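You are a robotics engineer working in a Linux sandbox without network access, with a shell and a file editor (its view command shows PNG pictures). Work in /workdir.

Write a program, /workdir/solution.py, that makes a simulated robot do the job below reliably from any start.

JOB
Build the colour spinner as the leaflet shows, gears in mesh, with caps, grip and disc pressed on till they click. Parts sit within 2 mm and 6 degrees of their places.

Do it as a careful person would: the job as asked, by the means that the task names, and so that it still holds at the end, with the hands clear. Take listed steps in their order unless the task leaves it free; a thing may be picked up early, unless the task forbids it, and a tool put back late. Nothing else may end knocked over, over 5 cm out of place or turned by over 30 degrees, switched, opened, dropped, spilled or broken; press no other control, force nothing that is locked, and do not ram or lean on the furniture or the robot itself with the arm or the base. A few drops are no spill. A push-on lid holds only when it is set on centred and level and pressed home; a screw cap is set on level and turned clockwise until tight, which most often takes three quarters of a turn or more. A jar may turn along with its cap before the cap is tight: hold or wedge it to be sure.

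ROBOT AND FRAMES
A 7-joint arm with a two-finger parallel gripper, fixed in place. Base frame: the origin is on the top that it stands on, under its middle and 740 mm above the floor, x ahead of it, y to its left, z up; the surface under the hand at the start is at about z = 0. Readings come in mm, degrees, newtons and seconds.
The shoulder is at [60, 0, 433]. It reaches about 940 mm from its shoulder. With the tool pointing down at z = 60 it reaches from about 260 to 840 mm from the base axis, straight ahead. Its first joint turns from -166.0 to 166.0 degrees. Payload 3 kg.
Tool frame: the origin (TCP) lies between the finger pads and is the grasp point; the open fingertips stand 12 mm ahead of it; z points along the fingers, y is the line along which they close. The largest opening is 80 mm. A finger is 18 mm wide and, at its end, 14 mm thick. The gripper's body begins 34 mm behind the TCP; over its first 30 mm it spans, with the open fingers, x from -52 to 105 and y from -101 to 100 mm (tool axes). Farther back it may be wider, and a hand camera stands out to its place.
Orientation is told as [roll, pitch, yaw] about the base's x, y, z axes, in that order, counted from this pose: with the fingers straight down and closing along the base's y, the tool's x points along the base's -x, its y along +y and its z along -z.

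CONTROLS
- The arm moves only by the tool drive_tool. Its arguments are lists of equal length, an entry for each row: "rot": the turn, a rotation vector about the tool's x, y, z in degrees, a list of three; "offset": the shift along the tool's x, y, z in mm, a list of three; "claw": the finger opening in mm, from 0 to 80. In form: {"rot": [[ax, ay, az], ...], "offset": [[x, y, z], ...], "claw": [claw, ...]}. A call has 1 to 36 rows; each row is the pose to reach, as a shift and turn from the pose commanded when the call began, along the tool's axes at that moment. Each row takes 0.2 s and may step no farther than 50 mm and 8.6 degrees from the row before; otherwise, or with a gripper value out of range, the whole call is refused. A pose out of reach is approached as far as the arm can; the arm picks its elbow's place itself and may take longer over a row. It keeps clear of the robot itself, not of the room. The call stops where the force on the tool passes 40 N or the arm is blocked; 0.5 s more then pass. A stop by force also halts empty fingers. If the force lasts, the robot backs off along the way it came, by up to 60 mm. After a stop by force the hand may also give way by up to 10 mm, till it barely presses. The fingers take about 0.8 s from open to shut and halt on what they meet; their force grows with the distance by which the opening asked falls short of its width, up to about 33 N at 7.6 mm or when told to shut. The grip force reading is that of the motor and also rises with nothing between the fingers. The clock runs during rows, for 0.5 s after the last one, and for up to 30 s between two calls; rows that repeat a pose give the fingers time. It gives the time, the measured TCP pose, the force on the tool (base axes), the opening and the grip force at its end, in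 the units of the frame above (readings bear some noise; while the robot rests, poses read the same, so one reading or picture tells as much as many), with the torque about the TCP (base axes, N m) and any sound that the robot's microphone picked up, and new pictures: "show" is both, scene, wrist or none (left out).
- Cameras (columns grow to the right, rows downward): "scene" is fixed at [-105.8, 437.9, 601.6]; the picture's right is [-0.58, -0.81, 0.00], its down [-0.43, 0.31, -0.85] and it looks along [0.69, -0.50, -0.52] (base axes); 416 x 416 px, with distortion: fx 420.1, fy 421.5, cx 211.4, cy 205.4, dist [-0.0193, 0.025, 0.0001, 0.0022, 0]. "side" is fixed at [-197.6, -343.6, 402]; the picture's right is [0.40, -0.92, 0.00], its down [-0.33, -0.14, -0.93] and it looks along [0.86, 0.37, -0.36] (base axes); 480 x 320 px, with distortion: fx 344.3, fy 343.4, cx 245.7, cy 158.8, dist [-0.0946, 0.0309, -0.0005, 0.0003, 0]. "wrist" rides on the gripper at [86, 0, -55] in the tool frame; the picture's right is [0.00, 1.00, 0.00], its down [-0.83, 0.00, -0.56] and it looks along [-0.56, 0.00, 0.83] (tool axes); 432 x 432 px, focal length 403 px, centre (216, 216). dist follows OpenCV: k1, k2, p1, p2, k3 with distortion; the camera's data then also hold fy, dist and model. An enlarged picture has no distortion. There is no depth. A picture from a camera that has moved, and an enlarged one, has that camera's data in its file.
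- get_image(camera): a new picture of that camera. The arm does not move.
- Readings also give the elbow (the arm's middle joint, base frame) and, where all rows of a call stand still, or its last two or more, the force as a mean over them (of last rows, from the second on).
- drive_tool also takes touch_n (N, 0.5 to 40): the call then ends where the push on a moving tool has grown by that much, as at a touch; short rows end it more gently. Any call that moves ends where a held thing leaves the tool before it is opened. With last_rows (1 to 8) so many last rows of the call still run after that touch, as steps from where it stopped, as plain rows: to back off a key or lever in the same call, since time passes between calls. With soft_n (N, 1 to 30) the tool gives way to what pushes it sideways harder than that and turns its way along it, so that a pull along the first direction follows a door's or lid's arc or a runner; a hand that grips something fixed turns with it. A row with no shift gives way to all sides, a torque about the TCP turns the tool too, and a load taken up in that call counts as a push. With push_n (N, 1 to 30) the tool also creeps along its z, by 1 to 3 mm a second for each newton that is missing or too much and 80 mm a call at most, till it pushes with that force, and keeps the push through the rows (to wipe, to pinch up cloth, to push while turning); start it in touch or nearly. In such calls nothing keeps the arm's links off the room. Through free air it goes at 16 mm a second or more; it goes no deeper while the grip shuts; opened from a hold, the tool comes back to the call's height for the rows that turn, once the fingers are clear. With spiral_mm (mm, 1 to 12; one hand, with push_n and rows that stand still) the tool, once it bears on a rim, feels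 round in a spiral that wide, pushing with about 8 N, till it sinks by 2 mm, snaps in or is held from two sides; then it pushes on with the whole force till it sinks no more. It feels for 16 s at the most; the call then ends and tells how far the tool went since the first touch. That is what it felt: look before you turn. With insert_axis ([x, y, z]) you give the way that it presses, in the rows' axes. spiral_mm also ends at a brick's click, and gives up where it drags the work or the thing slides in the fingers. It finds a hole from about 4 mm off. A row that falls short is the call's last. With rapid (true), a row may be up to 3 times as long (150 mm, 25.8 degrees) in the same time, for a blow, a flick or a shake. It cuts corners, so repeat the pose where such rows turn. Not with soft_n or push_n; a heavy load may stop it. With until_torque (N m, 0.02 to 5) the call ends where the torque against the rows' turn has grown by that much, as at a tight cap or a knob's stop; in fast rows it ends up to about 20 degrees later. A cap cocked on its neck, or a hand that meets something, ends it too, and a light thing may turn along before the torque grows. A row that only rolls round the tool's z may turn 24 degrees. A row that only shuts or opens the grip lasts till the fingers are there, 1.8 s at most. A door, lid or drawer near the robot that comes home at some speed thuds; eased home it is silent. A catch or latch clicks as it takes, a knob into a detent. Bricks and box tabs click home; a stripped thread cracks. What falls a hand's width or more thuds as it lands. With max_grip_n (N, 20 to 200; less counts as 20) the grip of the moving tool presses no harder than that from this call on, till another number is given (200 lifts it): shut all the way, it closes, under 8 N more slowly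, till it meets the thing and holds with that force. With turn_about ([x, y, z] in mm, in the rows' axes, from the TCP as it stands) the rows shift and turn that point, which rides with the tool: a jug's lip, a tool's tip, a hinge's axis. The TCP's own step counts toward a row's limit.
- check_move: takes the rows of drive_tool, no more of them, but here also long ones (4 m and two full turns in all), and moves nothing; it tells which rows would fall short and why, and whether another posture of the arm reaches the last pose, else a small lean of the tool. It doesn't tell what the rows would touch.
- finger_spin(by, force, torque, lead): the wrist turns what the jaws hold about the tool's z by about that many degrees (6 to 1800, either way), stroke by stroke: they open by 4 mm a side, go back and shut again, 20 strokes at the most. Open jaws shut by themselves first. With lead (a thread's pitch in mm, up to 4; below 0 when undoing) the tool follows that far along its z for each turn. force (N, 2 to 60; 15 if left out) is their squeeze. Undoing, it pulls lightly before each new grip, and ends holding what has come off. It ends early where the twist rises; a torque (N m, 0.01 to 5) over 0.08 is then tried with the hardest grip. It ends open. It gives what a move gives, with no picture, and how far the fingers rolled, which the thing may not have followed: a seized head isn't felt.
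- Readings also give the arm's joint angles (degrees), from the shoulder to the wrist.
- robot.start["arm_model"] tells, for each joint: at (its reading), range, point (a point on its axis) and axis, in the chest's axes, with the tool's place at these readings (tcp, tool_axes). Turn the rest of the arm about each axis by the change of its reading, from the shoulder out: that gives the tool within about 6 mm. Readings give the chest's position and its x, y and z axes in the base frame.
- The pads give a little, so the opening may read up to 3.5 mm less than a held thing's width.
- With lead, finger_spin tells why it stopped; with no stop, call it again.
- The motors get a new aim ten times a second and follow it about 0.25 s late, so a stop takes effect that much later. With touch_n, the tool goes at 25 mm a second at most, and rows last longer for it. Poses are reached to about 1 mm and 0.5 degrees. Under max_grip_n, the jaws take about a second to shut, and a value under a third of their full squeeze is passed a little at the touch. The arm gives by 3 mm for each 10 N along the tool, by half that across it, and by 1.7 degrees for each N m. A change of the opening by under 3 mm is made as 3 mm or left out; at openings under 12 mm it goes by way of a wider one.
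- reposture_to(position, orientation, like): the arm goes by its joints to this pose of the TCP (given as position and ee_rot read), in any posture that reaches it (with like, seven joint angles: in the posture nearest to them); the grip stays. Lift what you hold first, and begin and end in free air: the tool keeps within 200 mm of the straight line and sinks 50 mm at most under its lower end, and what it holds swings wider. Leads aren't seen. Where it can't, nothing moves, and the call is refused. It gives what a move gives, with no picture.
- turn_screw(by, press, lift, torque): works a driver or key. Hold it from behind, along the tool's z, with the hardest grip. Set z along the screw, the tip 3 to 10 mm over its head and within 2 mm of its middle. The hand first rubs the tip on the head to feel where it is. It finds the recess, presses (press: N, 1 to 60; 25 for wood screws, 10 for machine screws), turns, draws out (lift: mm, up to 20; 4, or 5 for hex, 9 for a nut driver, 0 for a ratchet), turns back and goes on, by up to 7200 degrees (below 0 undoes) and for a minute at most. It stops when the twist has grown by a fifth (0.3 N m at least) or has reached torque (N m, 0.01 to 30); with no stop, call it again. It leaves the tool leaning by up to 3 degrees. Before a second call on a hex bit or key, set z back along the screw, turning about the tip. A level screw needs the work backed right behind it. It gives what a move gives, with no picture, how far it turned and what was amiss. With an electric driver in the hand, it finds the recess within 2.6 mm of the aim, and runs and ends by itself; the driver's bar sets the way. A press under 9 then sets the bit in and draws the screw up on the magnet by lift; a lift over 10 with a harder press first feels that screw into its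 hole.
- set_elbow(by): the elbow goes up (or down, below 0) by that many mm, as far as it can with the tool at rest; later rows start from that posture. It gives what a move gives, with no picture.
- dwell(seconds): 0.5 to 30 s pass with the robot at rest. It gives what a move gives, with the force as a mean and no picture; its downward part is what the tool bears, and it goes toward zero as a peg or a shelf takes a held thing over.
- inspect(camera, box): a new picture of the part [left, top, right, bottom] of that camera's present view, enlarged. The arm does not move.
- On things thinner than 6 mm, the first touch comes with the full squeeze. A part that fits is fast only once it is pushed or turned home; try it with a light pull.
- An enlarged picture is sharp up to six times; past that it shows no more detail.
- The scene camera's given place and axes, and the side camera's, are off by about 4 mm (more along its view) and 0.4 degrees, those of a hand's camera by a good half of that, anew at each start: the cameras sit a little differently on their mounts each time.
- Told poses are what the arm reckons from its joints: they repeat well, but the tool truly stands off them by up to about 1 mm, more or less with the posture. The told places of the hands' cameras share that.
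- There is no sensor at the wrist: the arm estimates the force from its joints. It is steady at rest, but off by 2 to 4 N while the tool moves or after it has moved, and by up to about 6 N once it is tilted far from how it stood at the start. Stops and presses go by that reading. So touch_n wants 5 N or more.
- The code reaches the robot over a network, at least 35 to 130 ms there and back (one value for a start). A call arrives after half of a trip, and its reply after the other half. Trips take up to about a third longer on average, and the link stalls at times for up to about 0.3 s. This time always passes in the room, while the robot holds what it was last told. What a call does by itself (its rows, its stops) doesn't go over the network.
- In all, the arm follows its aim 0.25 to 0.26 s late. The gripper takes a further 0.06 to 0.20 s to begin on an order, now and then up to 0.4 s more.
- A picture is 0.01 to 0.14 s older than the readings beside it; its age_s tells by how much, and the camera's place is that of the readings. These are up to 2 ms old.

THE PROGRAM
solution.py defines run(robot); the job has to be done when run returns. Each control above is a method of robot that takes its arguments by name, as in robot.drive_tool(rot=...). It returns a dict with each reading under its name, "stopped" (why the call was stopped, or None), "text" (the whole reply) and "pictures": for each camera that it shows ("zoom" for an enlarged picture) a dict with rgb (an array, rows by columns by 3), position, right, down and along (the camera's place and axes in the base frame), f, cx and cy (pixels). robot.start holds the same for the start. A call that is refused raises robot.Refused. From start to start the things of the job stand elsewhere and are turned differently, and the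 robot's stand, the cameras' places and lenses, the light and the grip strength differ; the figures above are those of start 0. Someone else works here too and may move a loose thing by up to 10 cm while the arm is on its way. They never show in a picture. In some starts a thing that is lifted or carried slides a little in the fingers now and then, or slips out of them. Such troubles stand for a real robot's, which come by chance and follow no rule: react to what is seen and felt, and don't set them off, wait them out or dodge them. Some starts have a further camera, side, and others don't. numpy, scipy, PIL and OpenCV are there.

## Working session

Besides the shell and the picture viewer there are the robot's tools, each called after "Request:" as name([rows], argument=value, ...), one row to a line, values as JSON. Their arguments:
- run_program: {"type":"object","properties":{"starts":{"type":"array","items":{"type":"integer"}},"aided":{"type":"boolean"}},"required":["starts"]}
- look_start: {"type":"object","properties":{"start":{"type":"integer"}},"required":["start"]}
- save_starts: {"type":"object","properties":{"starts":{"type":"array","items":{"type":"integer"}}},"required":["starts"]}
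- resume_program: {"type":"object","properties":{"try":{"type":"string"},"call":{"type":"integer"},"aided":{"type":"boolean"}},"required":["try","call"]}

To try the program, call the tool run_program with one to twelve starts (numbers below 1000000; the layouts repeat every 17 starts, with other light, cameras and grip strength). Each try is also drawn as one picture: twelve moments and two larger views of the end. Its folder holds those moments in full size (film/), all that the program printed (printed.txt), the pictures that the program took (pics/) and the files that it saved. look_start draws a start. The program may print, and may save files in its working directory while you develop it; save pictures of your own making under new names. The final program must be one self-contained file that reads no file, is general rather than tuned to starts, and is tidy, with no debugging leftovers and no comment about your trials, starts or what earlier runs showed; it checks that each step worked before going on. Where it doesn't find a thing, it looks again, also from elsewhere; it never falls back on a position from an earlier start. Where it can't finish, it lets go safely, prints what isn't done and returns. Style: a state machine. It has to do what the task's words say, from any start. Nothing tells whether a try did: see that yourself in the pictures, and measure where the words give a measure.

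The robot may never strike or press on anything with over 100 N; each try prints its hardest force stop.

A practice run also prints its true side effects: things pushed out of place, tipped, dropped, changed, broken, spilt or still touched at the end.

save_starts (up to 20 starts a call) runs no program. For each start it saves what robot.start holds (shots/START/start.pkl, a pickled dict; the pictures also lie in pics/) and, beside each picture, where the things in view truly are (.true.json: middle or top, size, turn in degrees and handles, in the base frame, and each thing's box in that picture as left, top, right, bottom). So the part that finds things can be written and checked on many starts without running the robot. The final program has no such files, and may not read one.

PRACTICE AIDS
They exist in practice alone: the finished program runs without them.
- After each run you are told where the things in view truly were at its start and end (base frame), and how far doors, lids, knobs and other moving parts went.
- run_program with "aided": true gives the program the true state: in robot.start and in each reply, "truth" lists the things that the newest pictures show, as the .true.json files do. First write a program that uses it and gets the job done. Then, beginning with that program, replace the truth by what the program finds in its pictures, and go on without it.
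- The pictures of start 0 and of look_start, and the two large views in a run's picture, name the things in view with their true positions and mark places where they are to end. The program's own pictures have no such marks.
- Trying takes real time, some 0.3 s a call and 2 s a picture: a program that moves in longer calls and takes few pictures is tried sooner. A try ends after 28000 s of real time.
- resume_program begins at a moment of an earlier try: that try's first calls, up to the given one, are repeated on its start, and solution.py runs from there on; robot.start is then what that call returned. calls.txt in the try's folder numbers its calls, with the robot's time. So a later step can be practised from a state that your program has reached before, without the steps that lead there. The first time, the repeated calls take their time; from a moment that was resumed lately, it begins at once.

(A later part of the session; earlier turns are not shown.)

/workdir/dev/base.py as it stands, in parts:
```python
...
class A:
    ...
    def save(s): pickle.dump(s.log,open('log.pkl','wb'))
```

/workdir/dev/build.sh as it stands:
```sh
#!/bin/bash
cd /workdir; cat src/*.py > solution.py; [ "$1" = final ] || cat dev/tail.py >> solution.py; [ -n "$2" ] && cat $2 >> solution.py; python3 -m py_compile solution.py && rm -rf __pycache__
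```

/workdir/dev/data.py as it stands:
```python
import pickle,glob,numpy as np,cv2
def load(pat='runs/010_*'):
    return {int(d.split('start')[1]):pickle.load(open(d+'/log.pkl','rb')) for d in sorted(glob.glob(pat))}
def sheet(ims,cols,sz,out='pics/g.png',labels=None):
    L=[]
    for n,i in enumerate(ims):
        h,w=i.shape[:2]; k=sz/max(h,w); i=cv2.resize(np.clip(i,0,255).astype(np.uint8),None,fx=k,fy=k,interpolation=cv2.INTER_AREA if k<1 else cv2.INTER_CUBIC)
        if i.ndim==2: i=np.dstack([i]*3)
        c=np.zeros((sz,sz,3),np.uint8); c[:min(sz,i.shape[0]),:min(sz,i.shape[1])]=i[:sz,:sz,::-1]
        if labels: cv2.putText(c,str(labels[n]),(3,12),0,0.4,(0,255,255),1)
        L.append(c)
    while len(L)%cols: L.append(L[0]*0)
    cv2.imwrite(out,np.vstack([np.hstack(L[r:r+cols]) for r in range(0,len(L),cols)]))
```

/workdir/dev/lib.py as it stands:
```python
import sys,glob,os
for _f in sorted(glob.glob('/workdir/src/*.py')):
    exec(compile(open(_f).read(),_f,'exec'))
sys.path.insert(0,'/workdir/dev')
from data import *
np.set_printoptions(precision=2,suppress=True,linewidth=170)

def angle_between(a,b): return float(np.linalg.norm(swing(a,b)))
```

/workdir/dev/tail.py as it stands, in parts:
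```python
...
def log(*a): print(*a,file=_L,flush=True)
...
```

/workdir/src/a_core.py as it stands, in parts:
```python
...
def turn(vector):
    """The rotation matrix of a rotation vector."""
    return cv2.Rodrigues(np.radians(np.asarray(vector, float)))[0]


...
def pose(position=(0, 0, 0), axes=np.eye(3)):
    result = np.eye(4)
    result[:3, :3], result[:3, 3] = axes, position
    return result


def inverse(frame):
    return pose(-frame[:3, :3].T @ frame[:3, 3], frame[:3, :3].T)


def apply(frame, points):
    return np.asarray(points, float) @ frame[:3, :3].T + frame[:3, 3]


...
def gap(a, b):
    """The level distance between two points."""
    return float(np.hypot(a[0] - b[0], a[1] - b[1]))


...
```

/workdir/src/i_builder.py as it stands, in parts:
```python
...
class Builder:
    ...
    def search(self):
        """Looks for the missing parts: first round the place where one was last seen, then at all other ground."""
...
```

View /workdir/pics/ends_026.png

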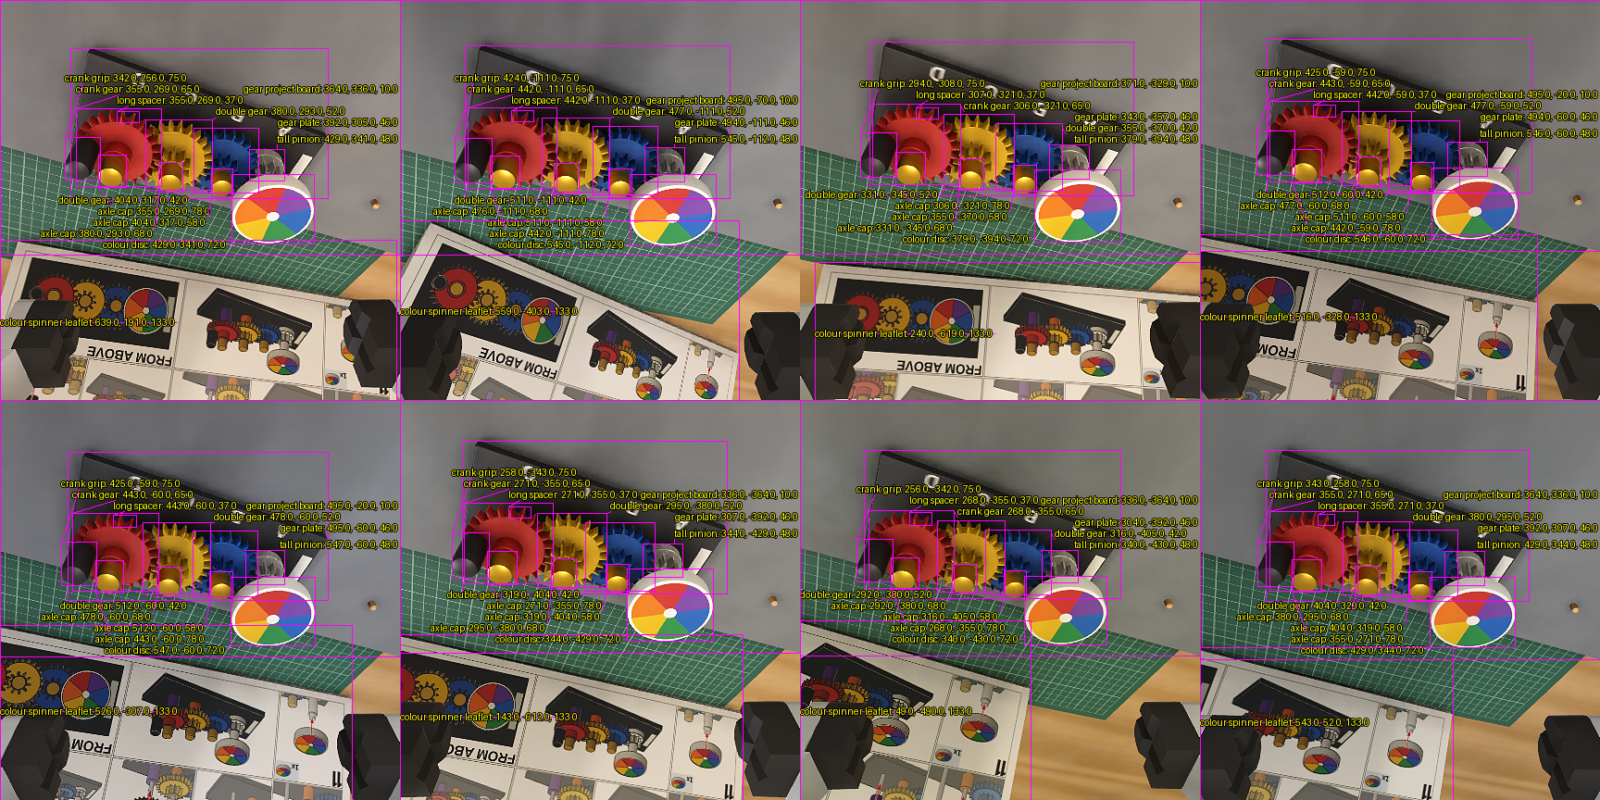

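Request:
run_program(starts=[120,121,122,123,124,125,126,127,136])

```text
start 120: the program ran to its end; ended at 467 s after 451 calls; force stops 0; side effects: none; picture: runs/027_start120/film.png
truly, at the start (base frame, mm): gear plate middle [308.0, -393.0, 46.0], turned 135.0 degrees; tall pinion middle [327.0, -580.0, 11.0], turned -55.0 degrees; short spacer middle [617.0, -460.0, 5.0], turned -30.0 degrees; medium spacer middle [205.0, -188.0, 22.0], turned -157.0 degrees; long spacer middle [542.0, -463.0, 27.0], turned -125.0 degrees; double gear middle [494.0, -535.0, 22.0], turned 32.0 degrees; double gear middle [117.0, -216.0, 22.0], turned 135.0 degrees; crank gear middle [187.0, -286.0, 25.0], turned 135.0 degrees; axle cap middle [583.0, -425.0, 7.0], turned -48.0 degrees; axle cap middle [214.0, -478.0, 7.0], turned -174.0 degrees; axle cap middle [210.0, -101.0, 19.0], turned 178.0 degrees; crank grip middle [329.0, -523.0, 8.0], turned 15.0 degrees; colour disc middle [455.0, -401.0, 18.0], turned 135.0 degrees; gear project board middle [336.0, -364.0, 10.0], turned 135.0 degrees; colour spinner leaflet middle [28.0, -511.0, 133.0], turned 129.0 degrees
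truly, at the end (base frame, mm): gear plate middle [308.0, -393.0, 46.0], turned 135.0 degrees; tall pinion middle [344.0, -429.0, 48.0], turned -50.0 degrees; short spacer middle [320.0, -405.0, 27.0], turned 48.0 degrees; medium spacer middle [205.0, -188.0, 22.0], turned -157.0 degrees; long spacer middle [542.0, -463.0, 27.0], turned -125.0 degrees; double gear middle [519.0, -809.0, 26.0], turned -51.0 degrees; double gear middle [117.0, -216.0, 22.0], turned 135.0 degrees; crank gear middle [187.0, -286.0, 25.0], turned 135.0 degrees; axle cap middle [583.0, -425.0, 7.0], turned -48.0 degrees; axle cap middle [214.0, -478.0, 7.0], turned -174.0 degrees; axle cap middle [210.0, -101.0, 19.0], turned 178.0 degrees; crank grip middle [329.0, -523.0, 8.0], turned 15.0 degrees; colour disc middle [455.0, -401.0, 18.0], turned 135.0 degrees; gear project board middle [336.0, -364.0, 10.0], turned 135.0 degrees; duster middle [466.0, -879.0, 20.0], its own corners [[451.0, -933.0, 6.0], [368.0, -912.0, 1.0], [483.0, -898.0, 40.0], [555.0, -899.0, 1.0]], 21% lying open
  return _methods._mean(a, axis=axis, dtype=dtype,
  ret = um.true_divide(
Not done: blue gear on axle B; medium spacer on axle C; yellow gear on axle C; long spacer on axle D; crank gear on axle D; axle cap on axle B; axle cap on axle C; axle cap on axle D; crank grip on the crank gear; colour disc on the tall pinion

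start 121: the program ran to its end; ended at 593 s after 467 calls; force stops 0; side effects: none; picture: runs/027_start121/film.png
truly, at the start (base frame, mm): gear plate middle [392.0, 308.0, 46.0], turned -135.0 degrees; tall pinion middle [494.0, 378.0, 38.0], turned -132.0 degrees; short spacer middle [453.0, 544.0, 17.0], turned 32.0 degrees; medium spacer middle [213.0, 196.0, 22.0], turned -68.0 degrees; long spacer middle [472.0, 627.0, 15.0], turned 14.0 degrees; double gear middle [528.0, 475.0, 22.0], turned 56.0 degrees; double gear middle [216.0, 117.0, 22.0], turned -135.0 degrees; crank gear middle [287.0, 82.0, 19.0], turned -147.0 degrees; axle cap middle [435.0, 592.0, 7.0], turned 40.0 degrees; axle cap middle [337.0, 428.0, 19.0], turned -171.0 degrees; axle cap middle [139.0, 226.0, 19.0], turned 140.0 degrees; crank grip middle [307.0, 239.0, 19.0], turned -32.0 degrees; colour disc middle [401.0, 455.0, 18.0], turned -135.0 degrees; gear project board middle [364.0, 336.0, 10.0], turned -135.0 degrees
truly, at the end (base frame, mm): gear plate middle [393.0, 308.0, 46.0], turned -135.0 degrees; tall pinion middle [429.0, 345.0, 48.0], turned -160.0 degrees; short spacer middle [405.0, 321.0, 27.0], turned 98.0 degrees; medium spacer middle [381.0, 296.0, 32.0], turned -33.0 degrees; long spacer middle [356.0, 271.0, 37.0], turned 73.0 degrees; double gear middle [405.0, 320.0, 42.0], turned 88.0 degrees; double gear middle [380.0, 296.0, 52.0], turned -126.0 degrees; crank gear middle [356.0, 272.0, 65.0], turned -137.0 degrees; axle cap middle [356.0, 271.0, 78.0], turned 83.0 degrees; axle cap middle [405.0, 320.0, 58.0], turned -146.0 degrees; axle cap middle [380.0, 296.0, 68.0], turned 139.0 degrees; crank grip middle [343.0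, 259.0, 75.0], turned 61.0 degrees; colour disc middle [429.0, 345.0, 72.0], turned -133.0 degrees; gear project board middle [364.0, 336.0, 10.0], turned -135.0 degrees; colour spinner leaflet middle [571.0, 74.0, 133.0], turned -132.0 degrees
The colour spinner is built.

start 122: the program ran to its end; ended at 556 s after 449 calls; force stops 0; side effects: none; picture: runs/027_start122/film.png
truly, at the start (base frame, mm): gear plate middle [343.0, -357.0, 46.0], turned 135.0 degrees; tall pinion middle [409.0, -265.0, 38.0], turned 50.0 degrees; short spacer middle [607.0, -439.0, 17.0], turned -96.0 degrees; medium spacer middle [194.0, -227.0, 22.0], turned 90.0 degrees; long spacer middle [509.0, -472.0, 27.0], turned 61.0 degrees; double gear middle [545.0, -561.0, 22.0], turned -173.0 degrees; double gear middle [152.0, -180.0, 22.0], turned 135.0 degrees; crank gear middle [106.0, -252.0, 13.0], turned 109.0 degrees; axle cap middle [660.0, -436.0, 7.0], turned -21.0 degrees; axle cap middle [186.0, -365.0, 7.0], turned -43.0 degrees; axle cap middle [262.0, -24.0, 7.0], turned 170.0 degrees; crank grip middle [259.0, -289.0, 20.0], turned -99.0 degrees; colour disc middle [490.0, -366.0, 18.0], turned 135.0 degrees; gear project board middle [371.0, -329.0, 10.0], turned 135.0 degrees
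truly, at the end (base frame, mm): gear plate middle [340.0, -356.0, 46.0], turned 134.0 degrees; tall pinion middle [376.0, -394.0, 48.0], turned 50.0 degrees; short spacer middle [353.0, -369.0, 27.0], turned -30.0 degrees; medium spacer middle [328.0, -344.0, 32.0], turned 149.0 degrees; long spacer middle [304.0, -320.0, 37.0], turned 120.0 degrees; double gear middle [353.0, -369.0, 42.0], turned -175.0 degrees; double gear middle [328.0, -344.0, 52.0], turned 130.0 degrees; crank gear middle [304.0, -320.0, 65.0], turned 135.0 degrees; axle cap middle [328.0, -344.0, 68.0], turned -4.0 degrees; axle cap middle [352.0, -369.0, 58.0], turned -19.0 degrees; axle cap middle [304.0, -320.0, 78.0], turned 168.0 degrees; crank grip middle [292.0, -307.0, 75.0], turned 117.0 degrees; colour disc middle [376.0, -394.0, 72.0], turned 135.0 degrees; gear project board middle [371.0, -329.0, 10.0], turned 135.0 degrees; colour spinner leaflet middle [216.0, -604.0, 133.0], turned 135.0 degrees
The colour spinner is built.

start 123: the program ran to its end; ended at 741 s after 517 calls; force stops 0; side effects: none; picture: runs/027_start123/film.png
truly, at the start (base frame, mm): gear plate middle [390.0, 308.0, 46.0], turned -135.0 degrees; tall pinion middle [307.0, 368.0, 38.0], turned 89.0 degrees; short spacer middle [479.0, 442.0, 17.0], turned 138.0 degrees; medium spacer middle [217.0, 193.0, 22.0], turned -38.0 degrees; long spacer middle [458.0, 549.0, 27.0], turned -92.0 degrees; double gear middle [542.0, 497.0, 22.0], turned -107.0 degrees; double gear middle [212.0, 118.0, 22.0], turned -135.0 degrees; crank gear middle [287.0, 144.0, 25.0], turned 36.0 degrees; axle cap middle [492.0, 567.0, 19.0], turned 69.0 degrees; axle cap middle [513.0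, 401.0, 19.0], turned 50.0 degrees; axle cap middle [101.0, 231.0, 7.0], turned -135.0 degrees; crank grip middle [544.0, 309.0, 8.0], turned 162.0 degrees; colour disc middle [399.0, 455.0, 18.0], turned -135.0 degrees; gear project board middle [362.0, 336.0, 10.0], turned -135.0 degrees
truly, at the end (base frame, mm): gear plate middle [390.0, 305.0, 46.0], turned -136.0 degrees; tall pinion middle [428.0, 341.0, 48.0], turned 103.0 degrees; short spacer middle [403.0, 317.0, 27.0], turned -177.0 degrees; long spacer middle [353.0, 269.0, 37.0], turned -40.0 degrees; double gear middle [403.0, 317.0, 42.0], turned -87.0 degrees; double gear middle [378.0, 293.0, 52.0], turned -109.0 degrees; crank gear middle [353.0, 269.0, 65.0], turned -132.0 degrees; axle cap middle [378.0, 293.0, 68.0], turned 68.0 degrees; axle cap middle [403.0, 317.0, 58.0], turned 43.0 degrees; axle cap middle [353.0, 269.0, 78.0], turned -123.0 degrees; crank grip middle [341.0, 256.0, 75.0], turned 65.0 degrees; colour disc middle [428.0, 341.0, 72.0], turned -135.0 degrees; gear project board middle [362.0, 336.0, 10.0], turned -135.0 degrees; colour spinner leaflet middle [599.0, 108.0, 133.0], turned -138.0 degrees
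The colour spinner is built.

start 124: the program ran to its end; ended at 652 s after 493 calls; force stops 0; side effects: none; picture: runs/027_start124/film.png
truly, at the start (base frame, mm): gear plate middle [495.0, -60.0, 46.0], turned -180.0 degrees; tall pinion middle [646.0, -142.0, 26.0], turned 55.0 degrees; short spacer middle [740.0, 115.0, 5.0], turned -105.0 degrees; medium spacer middle [270.0, 0.0, 22.0], turned -52.0 degrees; long spacer middle [695.0, 105.0, 15.0], turned 75.0 degrees; double gear middle [729.0, -10.0, 22.0], turned 157.0 degrees; double gear middle [235.0, -70.0, 22.0], turned -180.0 degrees; crank gear middle [326.0, -113.0, 25.0], turned 130.0 degrees; axle cap middle [660.0, 41.0, 19.0], turned -165.0 degrees; axle cap middle [553.0, 55.0, 19.0], turned 30.0 degrees; axle cap middle [212.0, 65.0, 19.0], turned 92.0 degrees; crank grip middle [385.0, -9.0, 20.0], turned 95.0 degrees; colour disc middle [605.0, 38.0, 18.0], turned -180.0 degrees; gear project board middle [495.0, -20.0, 10.0], turned -180.0 degrees
truly, at the end (base frame, mm): gear plate middle [496.0, -60.0, 46.0], turned -180.0 degrees; tall pinion middle [548.0, -60.0, 48.0], turned 56.0 degrees; short spacer middle [513.0, -60.0, 27.0], turned -70.0 degrees; medium spacer middle [478.0, -60.0, 32.0], turned -12.0 degrees; long spacer middle [444.0, -60.0, 37.0], turned 148.0 degrees; double gear middle [513.0, -60.0, 42.0], turned 172.0 degrees; double gear middle [479.0, -60.0, 52.0], turned 151.0 degrees; crank gear middle [444.0, -60.0, 65.0], turned 178.0 degrees; axle cap middle [479.0, -60.0, 68.0], turned -165.0 degrees; axle cap middle [513.0, -60.0, 58.0], turned 48.0 degrees; axle cap middle [444.0, -60.0, 78.0], turned 84.0 degrees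; crank grip middle [426.0, -60.0, 75.0], turned 162.0 degrees; colour disc middle [548.0, -60.0, 72.0], turned -180.0 degrees; gear project board middle [496.0, -20.0, 10.0], turned -180.0 degrees; colour spinner leaflet middle [531.0, -337.0, 133.0], turned -172.0 degrees
The colour spinner is built.

start 125: the program ran to its end; ended at 592 s after 478 calls; force stops 0; side effects: none; picture: runs/027_start125/film.png
truly, at the start (base frame, mm): gear plate middle [495.0, -60.0, 46.0], turned -180.0 degrees; tall pinion middle [631.0, -100.0, 38.0], turned 59.0 degrees; short spacer middle [712.0, 118.0, 5.0], turned -158.0 degrees; medium spacer middle [308.0, -17.0, 22.0], turned -64.0 degrees; long spacer middle [668.0, 74.0, 27.0], turned 113.0 degrees; double gear middle [782.0, -45.0, 22.0], turned 138.0 degrees; double gear middle [235.0, -70.0, 22.0], turned -180.0 degrees; crank gear middle [288.0, -162.0, 13.0], turned 41.0 degrees; axle cap middle [657.0, 111.0, 7.0], turned -106.0 degrees; axle cap middle [380.0, 6.0, 19.0], turned 6.0 degrees; axle cap middle [249.0, 2.0, 19.0], turned 46.0 degrees; crank grip middle [466.0, 58.0, 20.0], turned -82.0 degrees; colour disc middle [605.0, 38.0, 18.0], turned -180.0 degrees; colour spinner leaflet middle [598.0, -343.0, 133.0], turned -178.0 degrees; gear project board middle [495.0, -20.0, 10.0], turned -180.0 degrees
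truly, at the end (base frame, mm): gear plate middle [495.0, -60.0, 46.0], turned 180.0 degrees; tall pinion middle [547.0, -60.0, 48.0], turned 58.0 degrees; medium spacer middle [478.0, -60.0, 32.0], turned 2.0 degrees; long spacer middle [444.0, -60.0, 37.0], turned -175.0 degrees; double gear middle [513.0, -60.0, 42.0], turned 170.0 degrees; double gear middle [478.0, -60.0, 52.0], turned -176.0 degrees; crank gear middle [443.0, -59.0, 65.0], turned 175.0 degrees; axle cap middle [478.0, -60.0, 68.0], turned -89.0 degrees; axle cap middle [512.0, -60.0, 58.0], turned 29.0 degrees; axle cap middle [443.0, -60.0, 78.0], turned 70.0 degrees; crank grip middle [425.0, -58.0, 75.0], turned -160.0 degrees; colour disc middle [547.0, -60.0, 72.0], turned -172.0 degrees; gear project board middle [495.0, -20.0, 10.0], turned -180.0 degrees; colour spinner leaflet middle [598.0, -343.0, 133.0], turned -178.0 degrees
The colour spinner is built.

start 126: the program ran to its end; ended at 544 s after 422 calls; force stops 0; side effects: none; picture: runs/027_start126/film.png
truly, at the start (base frame, mm): gear plate middle [428.0, 272.0, 46.0], turned -135.0 degrees; tall pinion middle [605.0, 312.0, 26.0], turned -168.0 degrees; short spacer middle [523.0, 579.0, 5.0], turned 145.0 degrees; medium spacer middle [251.0, 176.0, 22.0], turned 167.0 degrees; long spacer middle [481.0, 552.0, 15.0], turned 65.0 degrees; double gear middle [608.0, 508.0, 22.0], turned 172.0 degrees; double gear middle [251.0, 81.0, 22.0], turned -135.0 degrees; crank gear middle [346.0, 115.0, 25.0], turned -19.0 degrees; axle cap middle [532.0, 443.0, 19.0], turned -70.0 degrees; axle cap middle [420.0, 135.0, 7.0], turned 84.0 degrees; axle cap middle [198.0, 132.0, 19.0], turned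 -150.0 degrees; crank grip middle [247.0, 245.0, 20.0], turned 174.0 degrees; colour disc middle [436.0, 419.0, 18.0], turned -135.0 degrees; gear project board middle [400.0, 301.0, 10.0], turned -135.0 degrees; colour spinner leaflet middle [692.0, 127.0, 133.0], turned -145.0 degrees
truly, at the end (base frame, mm): gear plate middle [427.0, 272.0, 46.0], turned -135.0 degrees; tall pinion middle [464.0, 308.0, 48.0], turned 130.0 degrees; medium spacer middle [415.0, 260.0, 32.0], turned 173.0 degrees; long spacer middle [391.0, 235.0, 37.0], turned 136.0 degrees; double gear middle [440.0, 284.0, 42.0], turned -153.0 degrees; double gear middle [415.0, 260.0, 52.0], turned -130.0 degrees; crank gear middle [391.0, 235.0, 65.0], turned -135.0 degrees; axle cap middle [415.0, 260.0, 68.0], turned -52.0 degrees; axle cap middle [439.0, 284.0, 58.0], turned 108.0 degrees; axle cap middle [391.0, 235.0, 78.0], turned -126.0 degrees; crank grip middle [378.0, 222.0, 75.0], turned 31.0 degrees; colour disc middle [464.0, 308.0, 72.0], turned -135.0 degrees; gear project board middle [400.0, 301.0, 10.0], turned -135.0 degrees; colour spinner leaflet middle [692.0, 127.0, 133.0], turned -145.0 degrees
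The colour spinner is built.

start 127: the program ran to its end; ended at 536 s after 438 calls; force stops 0; side effects: none; picture: runs/027_start127/film.png
truly, at the start (base frame, mm): gear plate middle [495.0, -60.0, 46.0], turned -180.0 degrees; tall pinion middle [624.0, -62.0, 38.0], turned 74.0 degrees; short spacer middle [770.0, 113.0, 5.0], turned -19.0 degrees; medium spacer middle [305.0, 7.0, 22.0], turned 81.0 degrees; long spacer middle [679.0, 108.0, 15.0], turned 14.0 degrees; double gear middle [728.0, -36.0, 22.0], turned -105.0 degrees; double gear middle [235.0, -70.0, 22.0], turned -180.0 degrees; crank gear middle [301.0, -157.0, 13.0], turned 162.0 degrees; axle cap middle [774.0, 54.0, 19.0], turned 104.0 degrees; axle cap middle [444.0, 37.0, 19.0], turned -30.0 degrees; axle cap middle [229.0, -136.0, 7.0], turned 106.0 degrees; crank grip middle [633.0, -150.0, 8.0], turned -31.0 degrees; colour disc middle [605.0, 38.0, 18.0], turned -180.0 degrees; colour spinner leaflet middle [506.0, -351.0, 133.0], turned 169.0 degrees; gear project board middle [495.0, -20.0, 10.0], turned -180.0 degrees
truly, at the end (base frame, mm): gear plate middle [492.0, -60.0, 46.0], turned -180.0 degrees; tall pinion middle [544.0, -59.0, 48.0], turned 76.0 degrees; short spacer middle [509.0, -60.0, 27.0], turned 46.0 degrees; medium spacer middle [474.0, -60.0, 32.0], turned 147.0 degrees; long spacer middle [440.0, -60.0, 37.0], turned 75.0 degrees; double gear middle [509.0, -60.0, 42.0], turned -76.0 degrees; double gear middle [475.0, -60.0, 52.0], turned -177.0 degrees; crank gear middle [440.0, -60.0, 65.0], turned 180.0 degrees; axle cap middle [440.0, -60.0, 78.0], turned 140.0 degrees; axle cap middle [509.0, -60.0, 58.0], turned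 -6.0 degrees; axle cap middle [474.0, -60.0, 68.0], turned 137.0 degrees; crank grip middle [422.0, -60.0, 75.0], turned 15.0 degrees; colour disc middle [544.0, -59.0, 72.0], turned 179.0 degrees; gear project board middle [495.0, -20.0, 10.0], turned -180.0 degrees; colour spinner leaflet middle [506.0, -351.0, 133.0], turned 169.0 degrees
The colour spinner is built.

start 136: the program ran to its end; ended at 530 s after 446 calls; force stops 0; side effects: none; picture: runs/027_start136/film.png
truly, at the start (base frame, mm): gear plate middle [495.0, -60.0, 46.0], turned -180.0 degrees; tall pinion middle [465.0, -159.0, 26.0], turned 90.0 degrees; short spacer middle [780.0, 120.0, 5.0], turned 114.0 degrees; medium spacer middle [286.0, 20.0, 22.0], turned -90.0 degrees; long spacer middle [654.0, -10.0, 27.0], turned -87.0 degrees; double gear middle [787.0, -46.0, 22.0], turned 115.0 degrees; double gear middle [235.0, -70.0, 22.0], turned -180.0 degrees; crank gear middle [335.0, -70.0, 25.0], turned -180.0 degrees; axle cap middle [673.0, 107.0, 7.0], turned 12.0 degrees; axle cap middle [489.0, 65.0, 19.0], turned -26.0 degrees; axle cap middle [215.0, -129.0, 7.0], turned -85.0 degrees; crank grip middle [439.0, 59.0, 20.0], turned -178.0 degrees; colour disc middle [605.0, 38.0, 18.0], turned -180.0 degrees; gear project board middle [495.0, -20.0, 10.0], turned -180.0 degrees
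truly, at the end (base frame, mm): gear plate middle [495.0, -60.0, 46.0], turned 180.0 degrees; tall pinion middle [547.0, -61.0, 48.0], turned 91.0 degrees; medium spacer middle [478.0, -60.0, 32.0], turned -23.0 degrees; long spacer middle [444.0, -60.0, 37.0], turned -28.0 degrees; double gear middle [512.0, -60.0, 42.0], turned 111.0 degrees; double gear middle [478.0, -60.0, 52.0], turned -180.0 degrees; crank gear middle [444.0, -60.0, 65.0], turned 178.0 degrees; axle cap middle [478.0, -60.0, 68.0], turned 30.0 degrees; axle cap middle [512.0, -60.0, 58.0], turned -2.0 degrees; axle cap middle [443.0, -60.0, 78.0], turned -86.0 degrees; crank grip middle [426.0, -59.0, 75.0], turned -169.0 degrees; colour disc middle [547.0, -61.0, 72.0], turned -180.0 degrees; gear project board middle [495.0, -20.0, 10.0], turned -180.0 degrees; colour spinner leaflet middle [411.0, -306.0, 133.0], turned 176.0 degrees
The colour spinner is built.
```

```bash
cd /workdir; cmp solution.py runs/027_start120/solution.py && echo same; cp solution.py dev/solution_027.py; cp -r src /tmp/src_bak_027; sed -n 128,175p runs/027_start120/calls.txt | awk '{printf "%s:%s:%s ", $1,$2,substr($4,1,5)}'; echo; ls runs/027_start120/pics/*.png | xargs -n1 basename | tr '\n' ' ' | sed 's/.png//g; s/_zoom/z/g; s/_wrist/w/g'
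```

```text
same
128:152.2:dwell 129:152.2:inspe 130:152.3:inspe 131:154.0:set_e 132:154.1:check 133:156.3:drive 134:157.3:dwell 135:157.3:inspe 136:159.7:drive 137:162.6:drive 138:163.8:drive 139:164.7:drive 140:165.9:drive 141:166.0:check 142:168.0:drive 143:168.2:check 144:170.0:drive 145:171.0:dwell 146:171.1:get_i 147:171.2:check 148:172.4:drive 149:173.4:dwell 150:173.5:get_i 151:173.7:check 152:175.0:drive 153:176.2:dwell 154:176.3:get_i 155:176.4:check 156:177.8:drive 157:178.8:dwell 158:178.9:get_i 159:179.0:check 160:180.6:drive 161:181.6:dwell 162:181.7:get_i 163:181.9:check 164:184.2:drive 165:185.2:dwell 166:185.3:get_i 167:185.4:check 168:187.6:drive 169:188.7:dwell 170:188.7:get_i 171:188.9:check 172:190.8:drive 173:191.9:dwell 174:191.9:get_i 175:192.1:check 
000_scene 000_side 000w 005w 010z 015z 020z 025z 030z 034z 039w 044w 045z 046z 047z 048z 049z 050z 051z 053z 057w 058z 059z 064w 065z 066z 072z 083z 095z 106z 107z 120z 121z 127z 138z 139z 151z 152z 158z 170w 175w 179w 183w 188w 192w 196w 201w 205w 209w 214w 218w 222w 227w 231w 235w 240w 244w 248w 252w 257w 261w 265w 271w 276w 281w 285w 289w 293w 298w 302w 307w 311w 317w 321w 326w 332w 337w 342w 347w 352w 358w 363w 367w 371w 375w 380w 384w 388w 392w 396w 401w 405w 409w 413w 417w 421w 426w 430w 434w 438w 443w 450w 454w 458w 462w 466w 470w 475w 479w 483w 487w 491w 
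```

View /workdir/runs/027_start120/film.png

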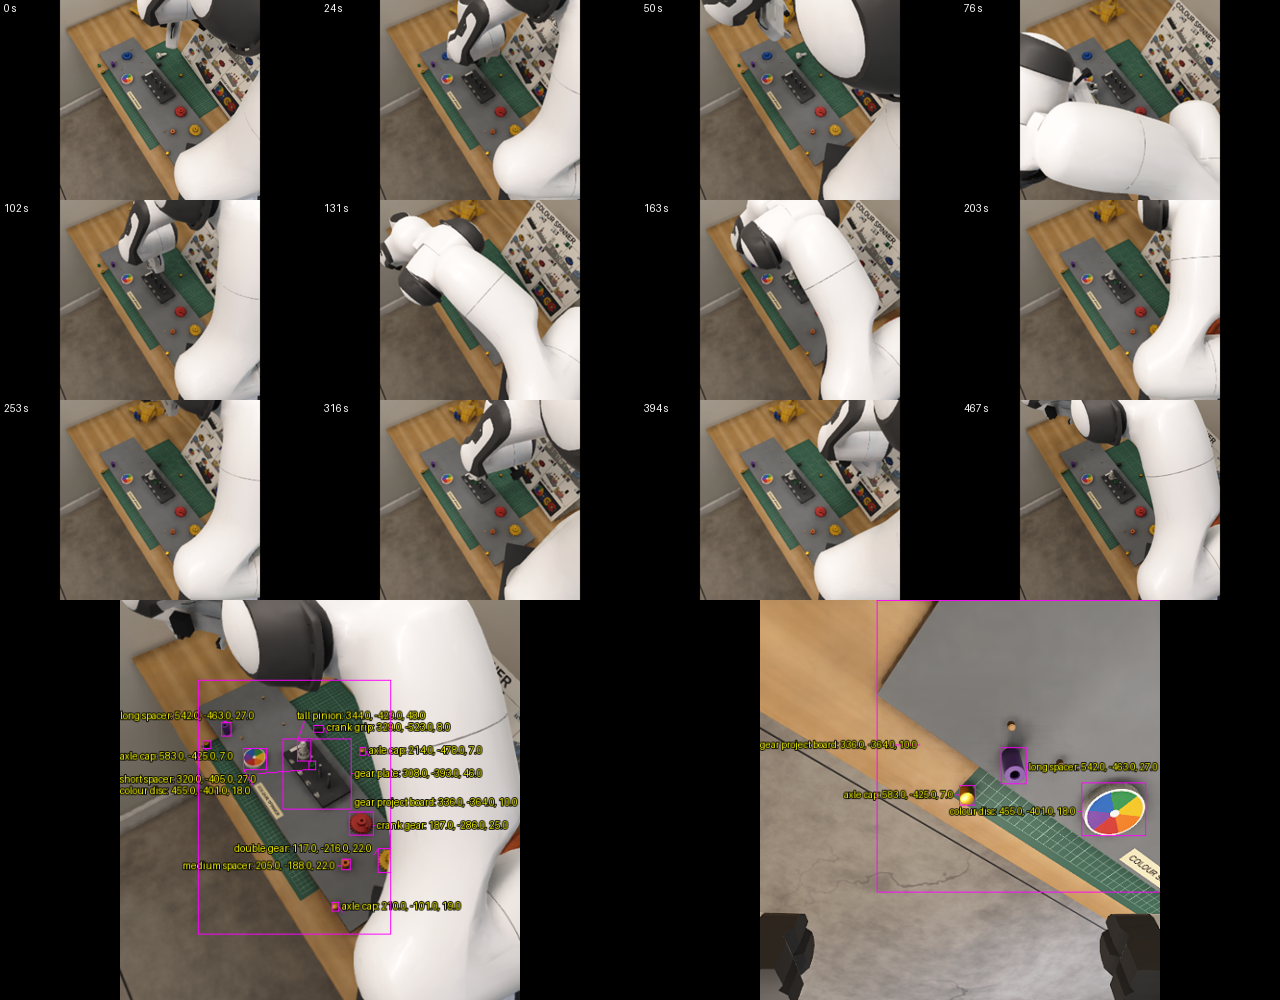

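```bash
cd /workdir; cat > /tmp/s1.py <<'E'
exec(open('/workdir/dev/lib.py').read())
import json
from PIL import Image
G=np.array([519,-809,26.]); out=[]
for f in sorted(glob.glob('/workdir/runs/027_start120/pics/*wrist.png')):
    j=json.load(open(f[:-4]+'.json')); 
    d=G-j['position']; z=d@j['along']; u=j['cx']+j['f']*(d@j['right'])/z; v=j['cy']+j['f']*(d@j['down'])/z
    if z>0 and 0<u<432 and 0<v<432: out.append((f,u,v,z))
print([(f[-13:-10],round(u),round(v),round(z)) for f,u,v,z in out if int(f[-13:-10])>160])
P=pose((308,-393,0),turn(Z*135)); print(apply(inverse(P),G), gap(G,(60,0)))
out=[o for o in out if int(o[0][-13:-10])>160]; out.sort(key=lambda o:max(abs(o[1]-216),abs(o[2]-190)))
W=Image.new('RGB',(1296,432))
for i,o in enumerate(out[:3]): W.paste(Image.open(o[0]),(432*i,0))
W.save('/workdir/pics/g120.png')
E
python3 /tmp/s1.py
```

```text
[('252', 398, 395, 322), ('271', 141, 159, 322), ('401', 68, 310, 381), ('483', 321, 260, 358)]
[-443.36  144.96   26.  ] 930.1408495491422
```

View /workdir/pics/g120.png

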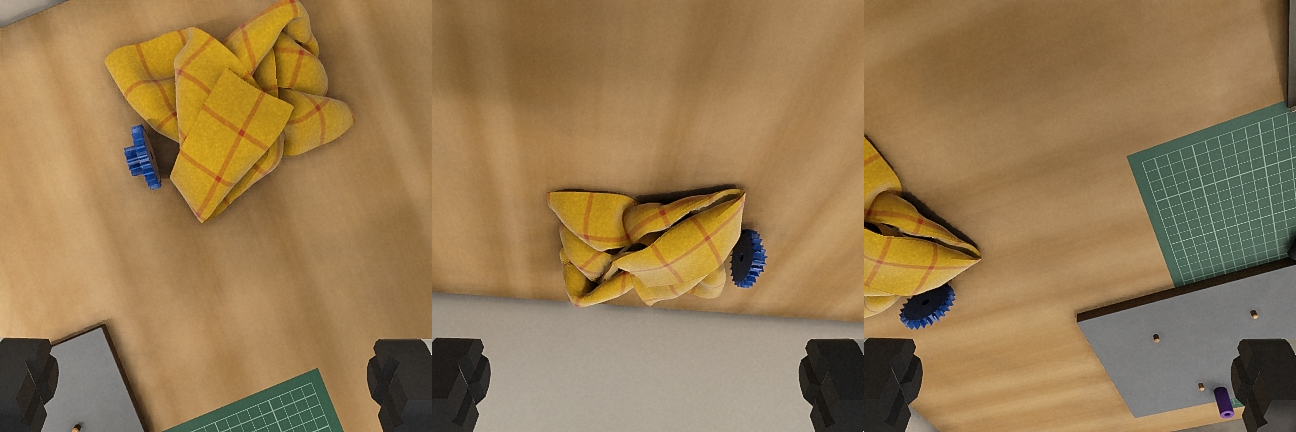

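```bash
cd /workdir; cat > /tmp/s2.py <<'E'
import re,glob
n=0
for f in sorted(glob.glob('/workdir/runs/0[0-2]*/log.txt')):
    L=open(f).read().split('\n')
    if not any(l.startswith('> END') for l in L): continue
    n+=1; step=''
    for i,l in enumerate(L):
        if l.startswith('> APPROACH'): step=' '.join(l.split()[5:7])
        if 'left the tool' in l:
            nx=next((m for m in L[i:] if re.search(r'loose %s q0\.[5-9]'%step,m)),'')
            print(f[14:26],step,re.search(r't\d+ (\[.*?\])',l)[1],'->',re.sub(r' +',' ',nx.split(step)[-1])[:52])
print(n,'runs')
E
python3 /tmp/s2.py; dev/build.sh
```

```text
015_start5/l crank grip [394.0, 43.7, 72.8] ->  q0.85 [ 97. -97.7 19.5] tilt90.0 spin-85.8 truth-fi
017_start35/ tall pinion [365.7, -403.5, 141.3] ->  q0.56 [-28.5 -87.1 12. ] tilt0.1 spin-123.9 1.0s
017_start35/ long spacer [480.9, -516.3, 89.1] ->  q0.78 [-208.8 -36. 12. ] tilt0.1 spin-134.8 0.6s
017_start36/ long spacer [514.4, 482.1, 106.9] ->  q0.77 [-209.6 -32.1 12. ] tilt0.1 spin134.3 0.5s
018_start55/ axle cap [293.4, 203.3, 199.5] ->  q0.79 [161. -20.1 12. ] tilt0.1 spin136.9 0.6s
018_start55/ crank grip [530.0, 431.9, 89.7] ->  q0.82 [-155. -50.2 19.5] tilt90.0 spin93.4 0.7s
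019_start71/ long spacer [508.9, -472.8, 106.8] ->  q0.76 [-199.6 -35.4 12. ] tilt0.0 spin-134.8 0.5s
019_start73/ colour disc [604.2, 38.0, 90.0] ->  q0.86 [-110.1 -97.5 12. ] tilt0.0 spin-179.2 0.2s
019_start76/ blue gear [727.7, -35.5, 98.7] ->  q0.53 [-233.6 -20.6 12. ] tilt0.0 spin-179.8 1.2s
019_start76/ crank grip [634.3, -150.9, 79.0] ->  q0.85 [-147.6 99.4 7.5] tilt90.0 spin-31.0 0.6s
022_start78/ yellow gear [431.9, -157.1, 117.1] ->  q0.64 [123.6 56.6 12. ] tilt0.1 spin-169.1 2.0s
023_start102 tall pinion [549.2, -63.2, 148.8] ->  q0.75 [-35.7 100.1 16.3] tilt102.0 spin83.7 1.2s
024_start104 long spacer [471.8, 626.8, 88.3] ->  q0.83 [-307.4 -184.9 8. ] tilt90.2 spin32.4 0.5s
024_start104 axle cap [402.9, 327.1, 121.1] ->  q0.75 [-36. -54.4 12. ] tilt0.1 spin137.0 0.8s
55 runs
```

Request:
run_program(starts=[120], aided=true)

```text
start 120: the program ran to its end; ended at 521 s after 428 calls; force stops 0; side effects: none; picture: runs/028_start120/film.png
truly, at the start (base frame, mm): gear plate middle [308.0, -393.0, 46.0], turned 135.0 degrees; tall pinion middle [327.0, -580.0, 11.0], turned -55.0 degrees; short spacer middle [617.0, -460.0, 5.0], turned -30.0 degrees; medium spacer middle [205.0, -188.0, 22.0], turned -157.0 degrees; long spacer middle [542.0, -463.0, 27.0], turned -125.0 degrees; double gear middle [494.0, -535.0, 22.0], turned 32.0 degrees; double gear middle [117.0, -216.0, 22.0], turned 135.0 degrees; crank gear middle [187.0, -286.0, 25.0], turned 135.0 degrees; axle cap middle [583.0, -425.0, 7.0], turned -48.0 degrees; axle cap middle [214.0, -478.0, 7.0], turned -174.0 degrees; axle cap middle [210.0, -101.0, 19.0], turned 178.0 degrees; crank grip middle [329.0, -523.0, 8.0], turned 15.0 degrees; colour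 disc middle [455.0, -401.0, 18.0], turned 135.0 degrees; gear project board middle [336.0, -364.0, 10.0], turned 135.0 degrees; colour spinner leaflet middle [28.0, -511.0, 133.0], turned 129.0 degrees
truly, at the end (base frame, mm): gear plate middle [308.0, -393.0, 46.0], turned 135.0 degrees; tall pinion middle [344.0, -429.0, 48.0], turned -89.0 degrees; short spacer middle [320.0, -405.0, 27.0], turned 48.0 degrees; medium spacer middle [295.0, -380.0, 32.0], turned 175.0 degrees; long spacer middle [271.0, -356.0, 37.0], turned -54.0 degrees; double gear middle [320.0, -405.0, 42.0], turned 81.0 degrees; double gear middle [296.0, -380.0, 52.0], turned 139.0 degrees; crank gear middle [271.0, -356.0, 65.0], turned 135.0 degrees; axle cap middle [295.0, -380.0, 68.0], turned -29.0 degrees; axle cap middle [320.0, -405.0, 58.0], turned -127.0 degrees; axle cap middle [271.0, -356.0, 78.0], turned 167.0 degrees; crank grip middle [258.0, -343.0, 75.0], turned -35.0 degrees; colour disc middle [344.0, -429.0, 72.0], turned 135.0 degrees; gear project board middle [336.0, -364.0, 10.0], turned 135.0 degrees; colour spinner leaflet middle [28.0, -511.0, 133.0], turned 129.0 degrees
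The colour spinner is built.
```

```bash
cd /workdir && ls && ls src dev && wc -l src/*.py && cat dev/build.sh && diff -r src /tmp/src_bak_027 && echo same
```

```text
dev
pics
runs
shots
solution.py
src
start0
tools_show.py
dev:
an.py
ba.py
base.py
bench.py
benches.pkl
build.sh
cal.pkl
col.py
collect.py
data.py
draw.py
e1.py
e2.py
e3.py
e4.py
e5.py
e6.py
ed.py
grid.py
layouts.pkl
lg.sh
lib.py
prof.py
rect.py
refit.py
solution_027.py
t_all.py
t_ba.py
t_dbg.py
t_dims.py
t_dims2.py
t_fit.py
t_plan.py
t_plate.py
t_rand.py
t_spot.py
t_stand.py
t_tip.py
tail.py
views.py
x1.py
x2.py

src:
a_core.py
b_robot.py
c_kit.py
d_view.py
e_fit.py
f_spot.py
g_plan.py
h_eye.py
i_builder.py
   148 src/a_core.py
   219 src/b_robot.py
   163 src/c_kit.py
   169 src/d_view.py
   220 src/e_fit.py
    56 src/f_spot.py
   542 src/g_plan.py
   128 src/h_eye.py
   422 src/i_builder.py
  2067 total
#!/bin/bash
cd /workdir; cat src/*.py > solution.py; [ "$1" = final ] || cat dev/tail.py >> solution.py; [ -n "$2" ] && cat $2 >> solution.py; python3 -m py_compile solution.py && rm -rf __pycache__
same
```

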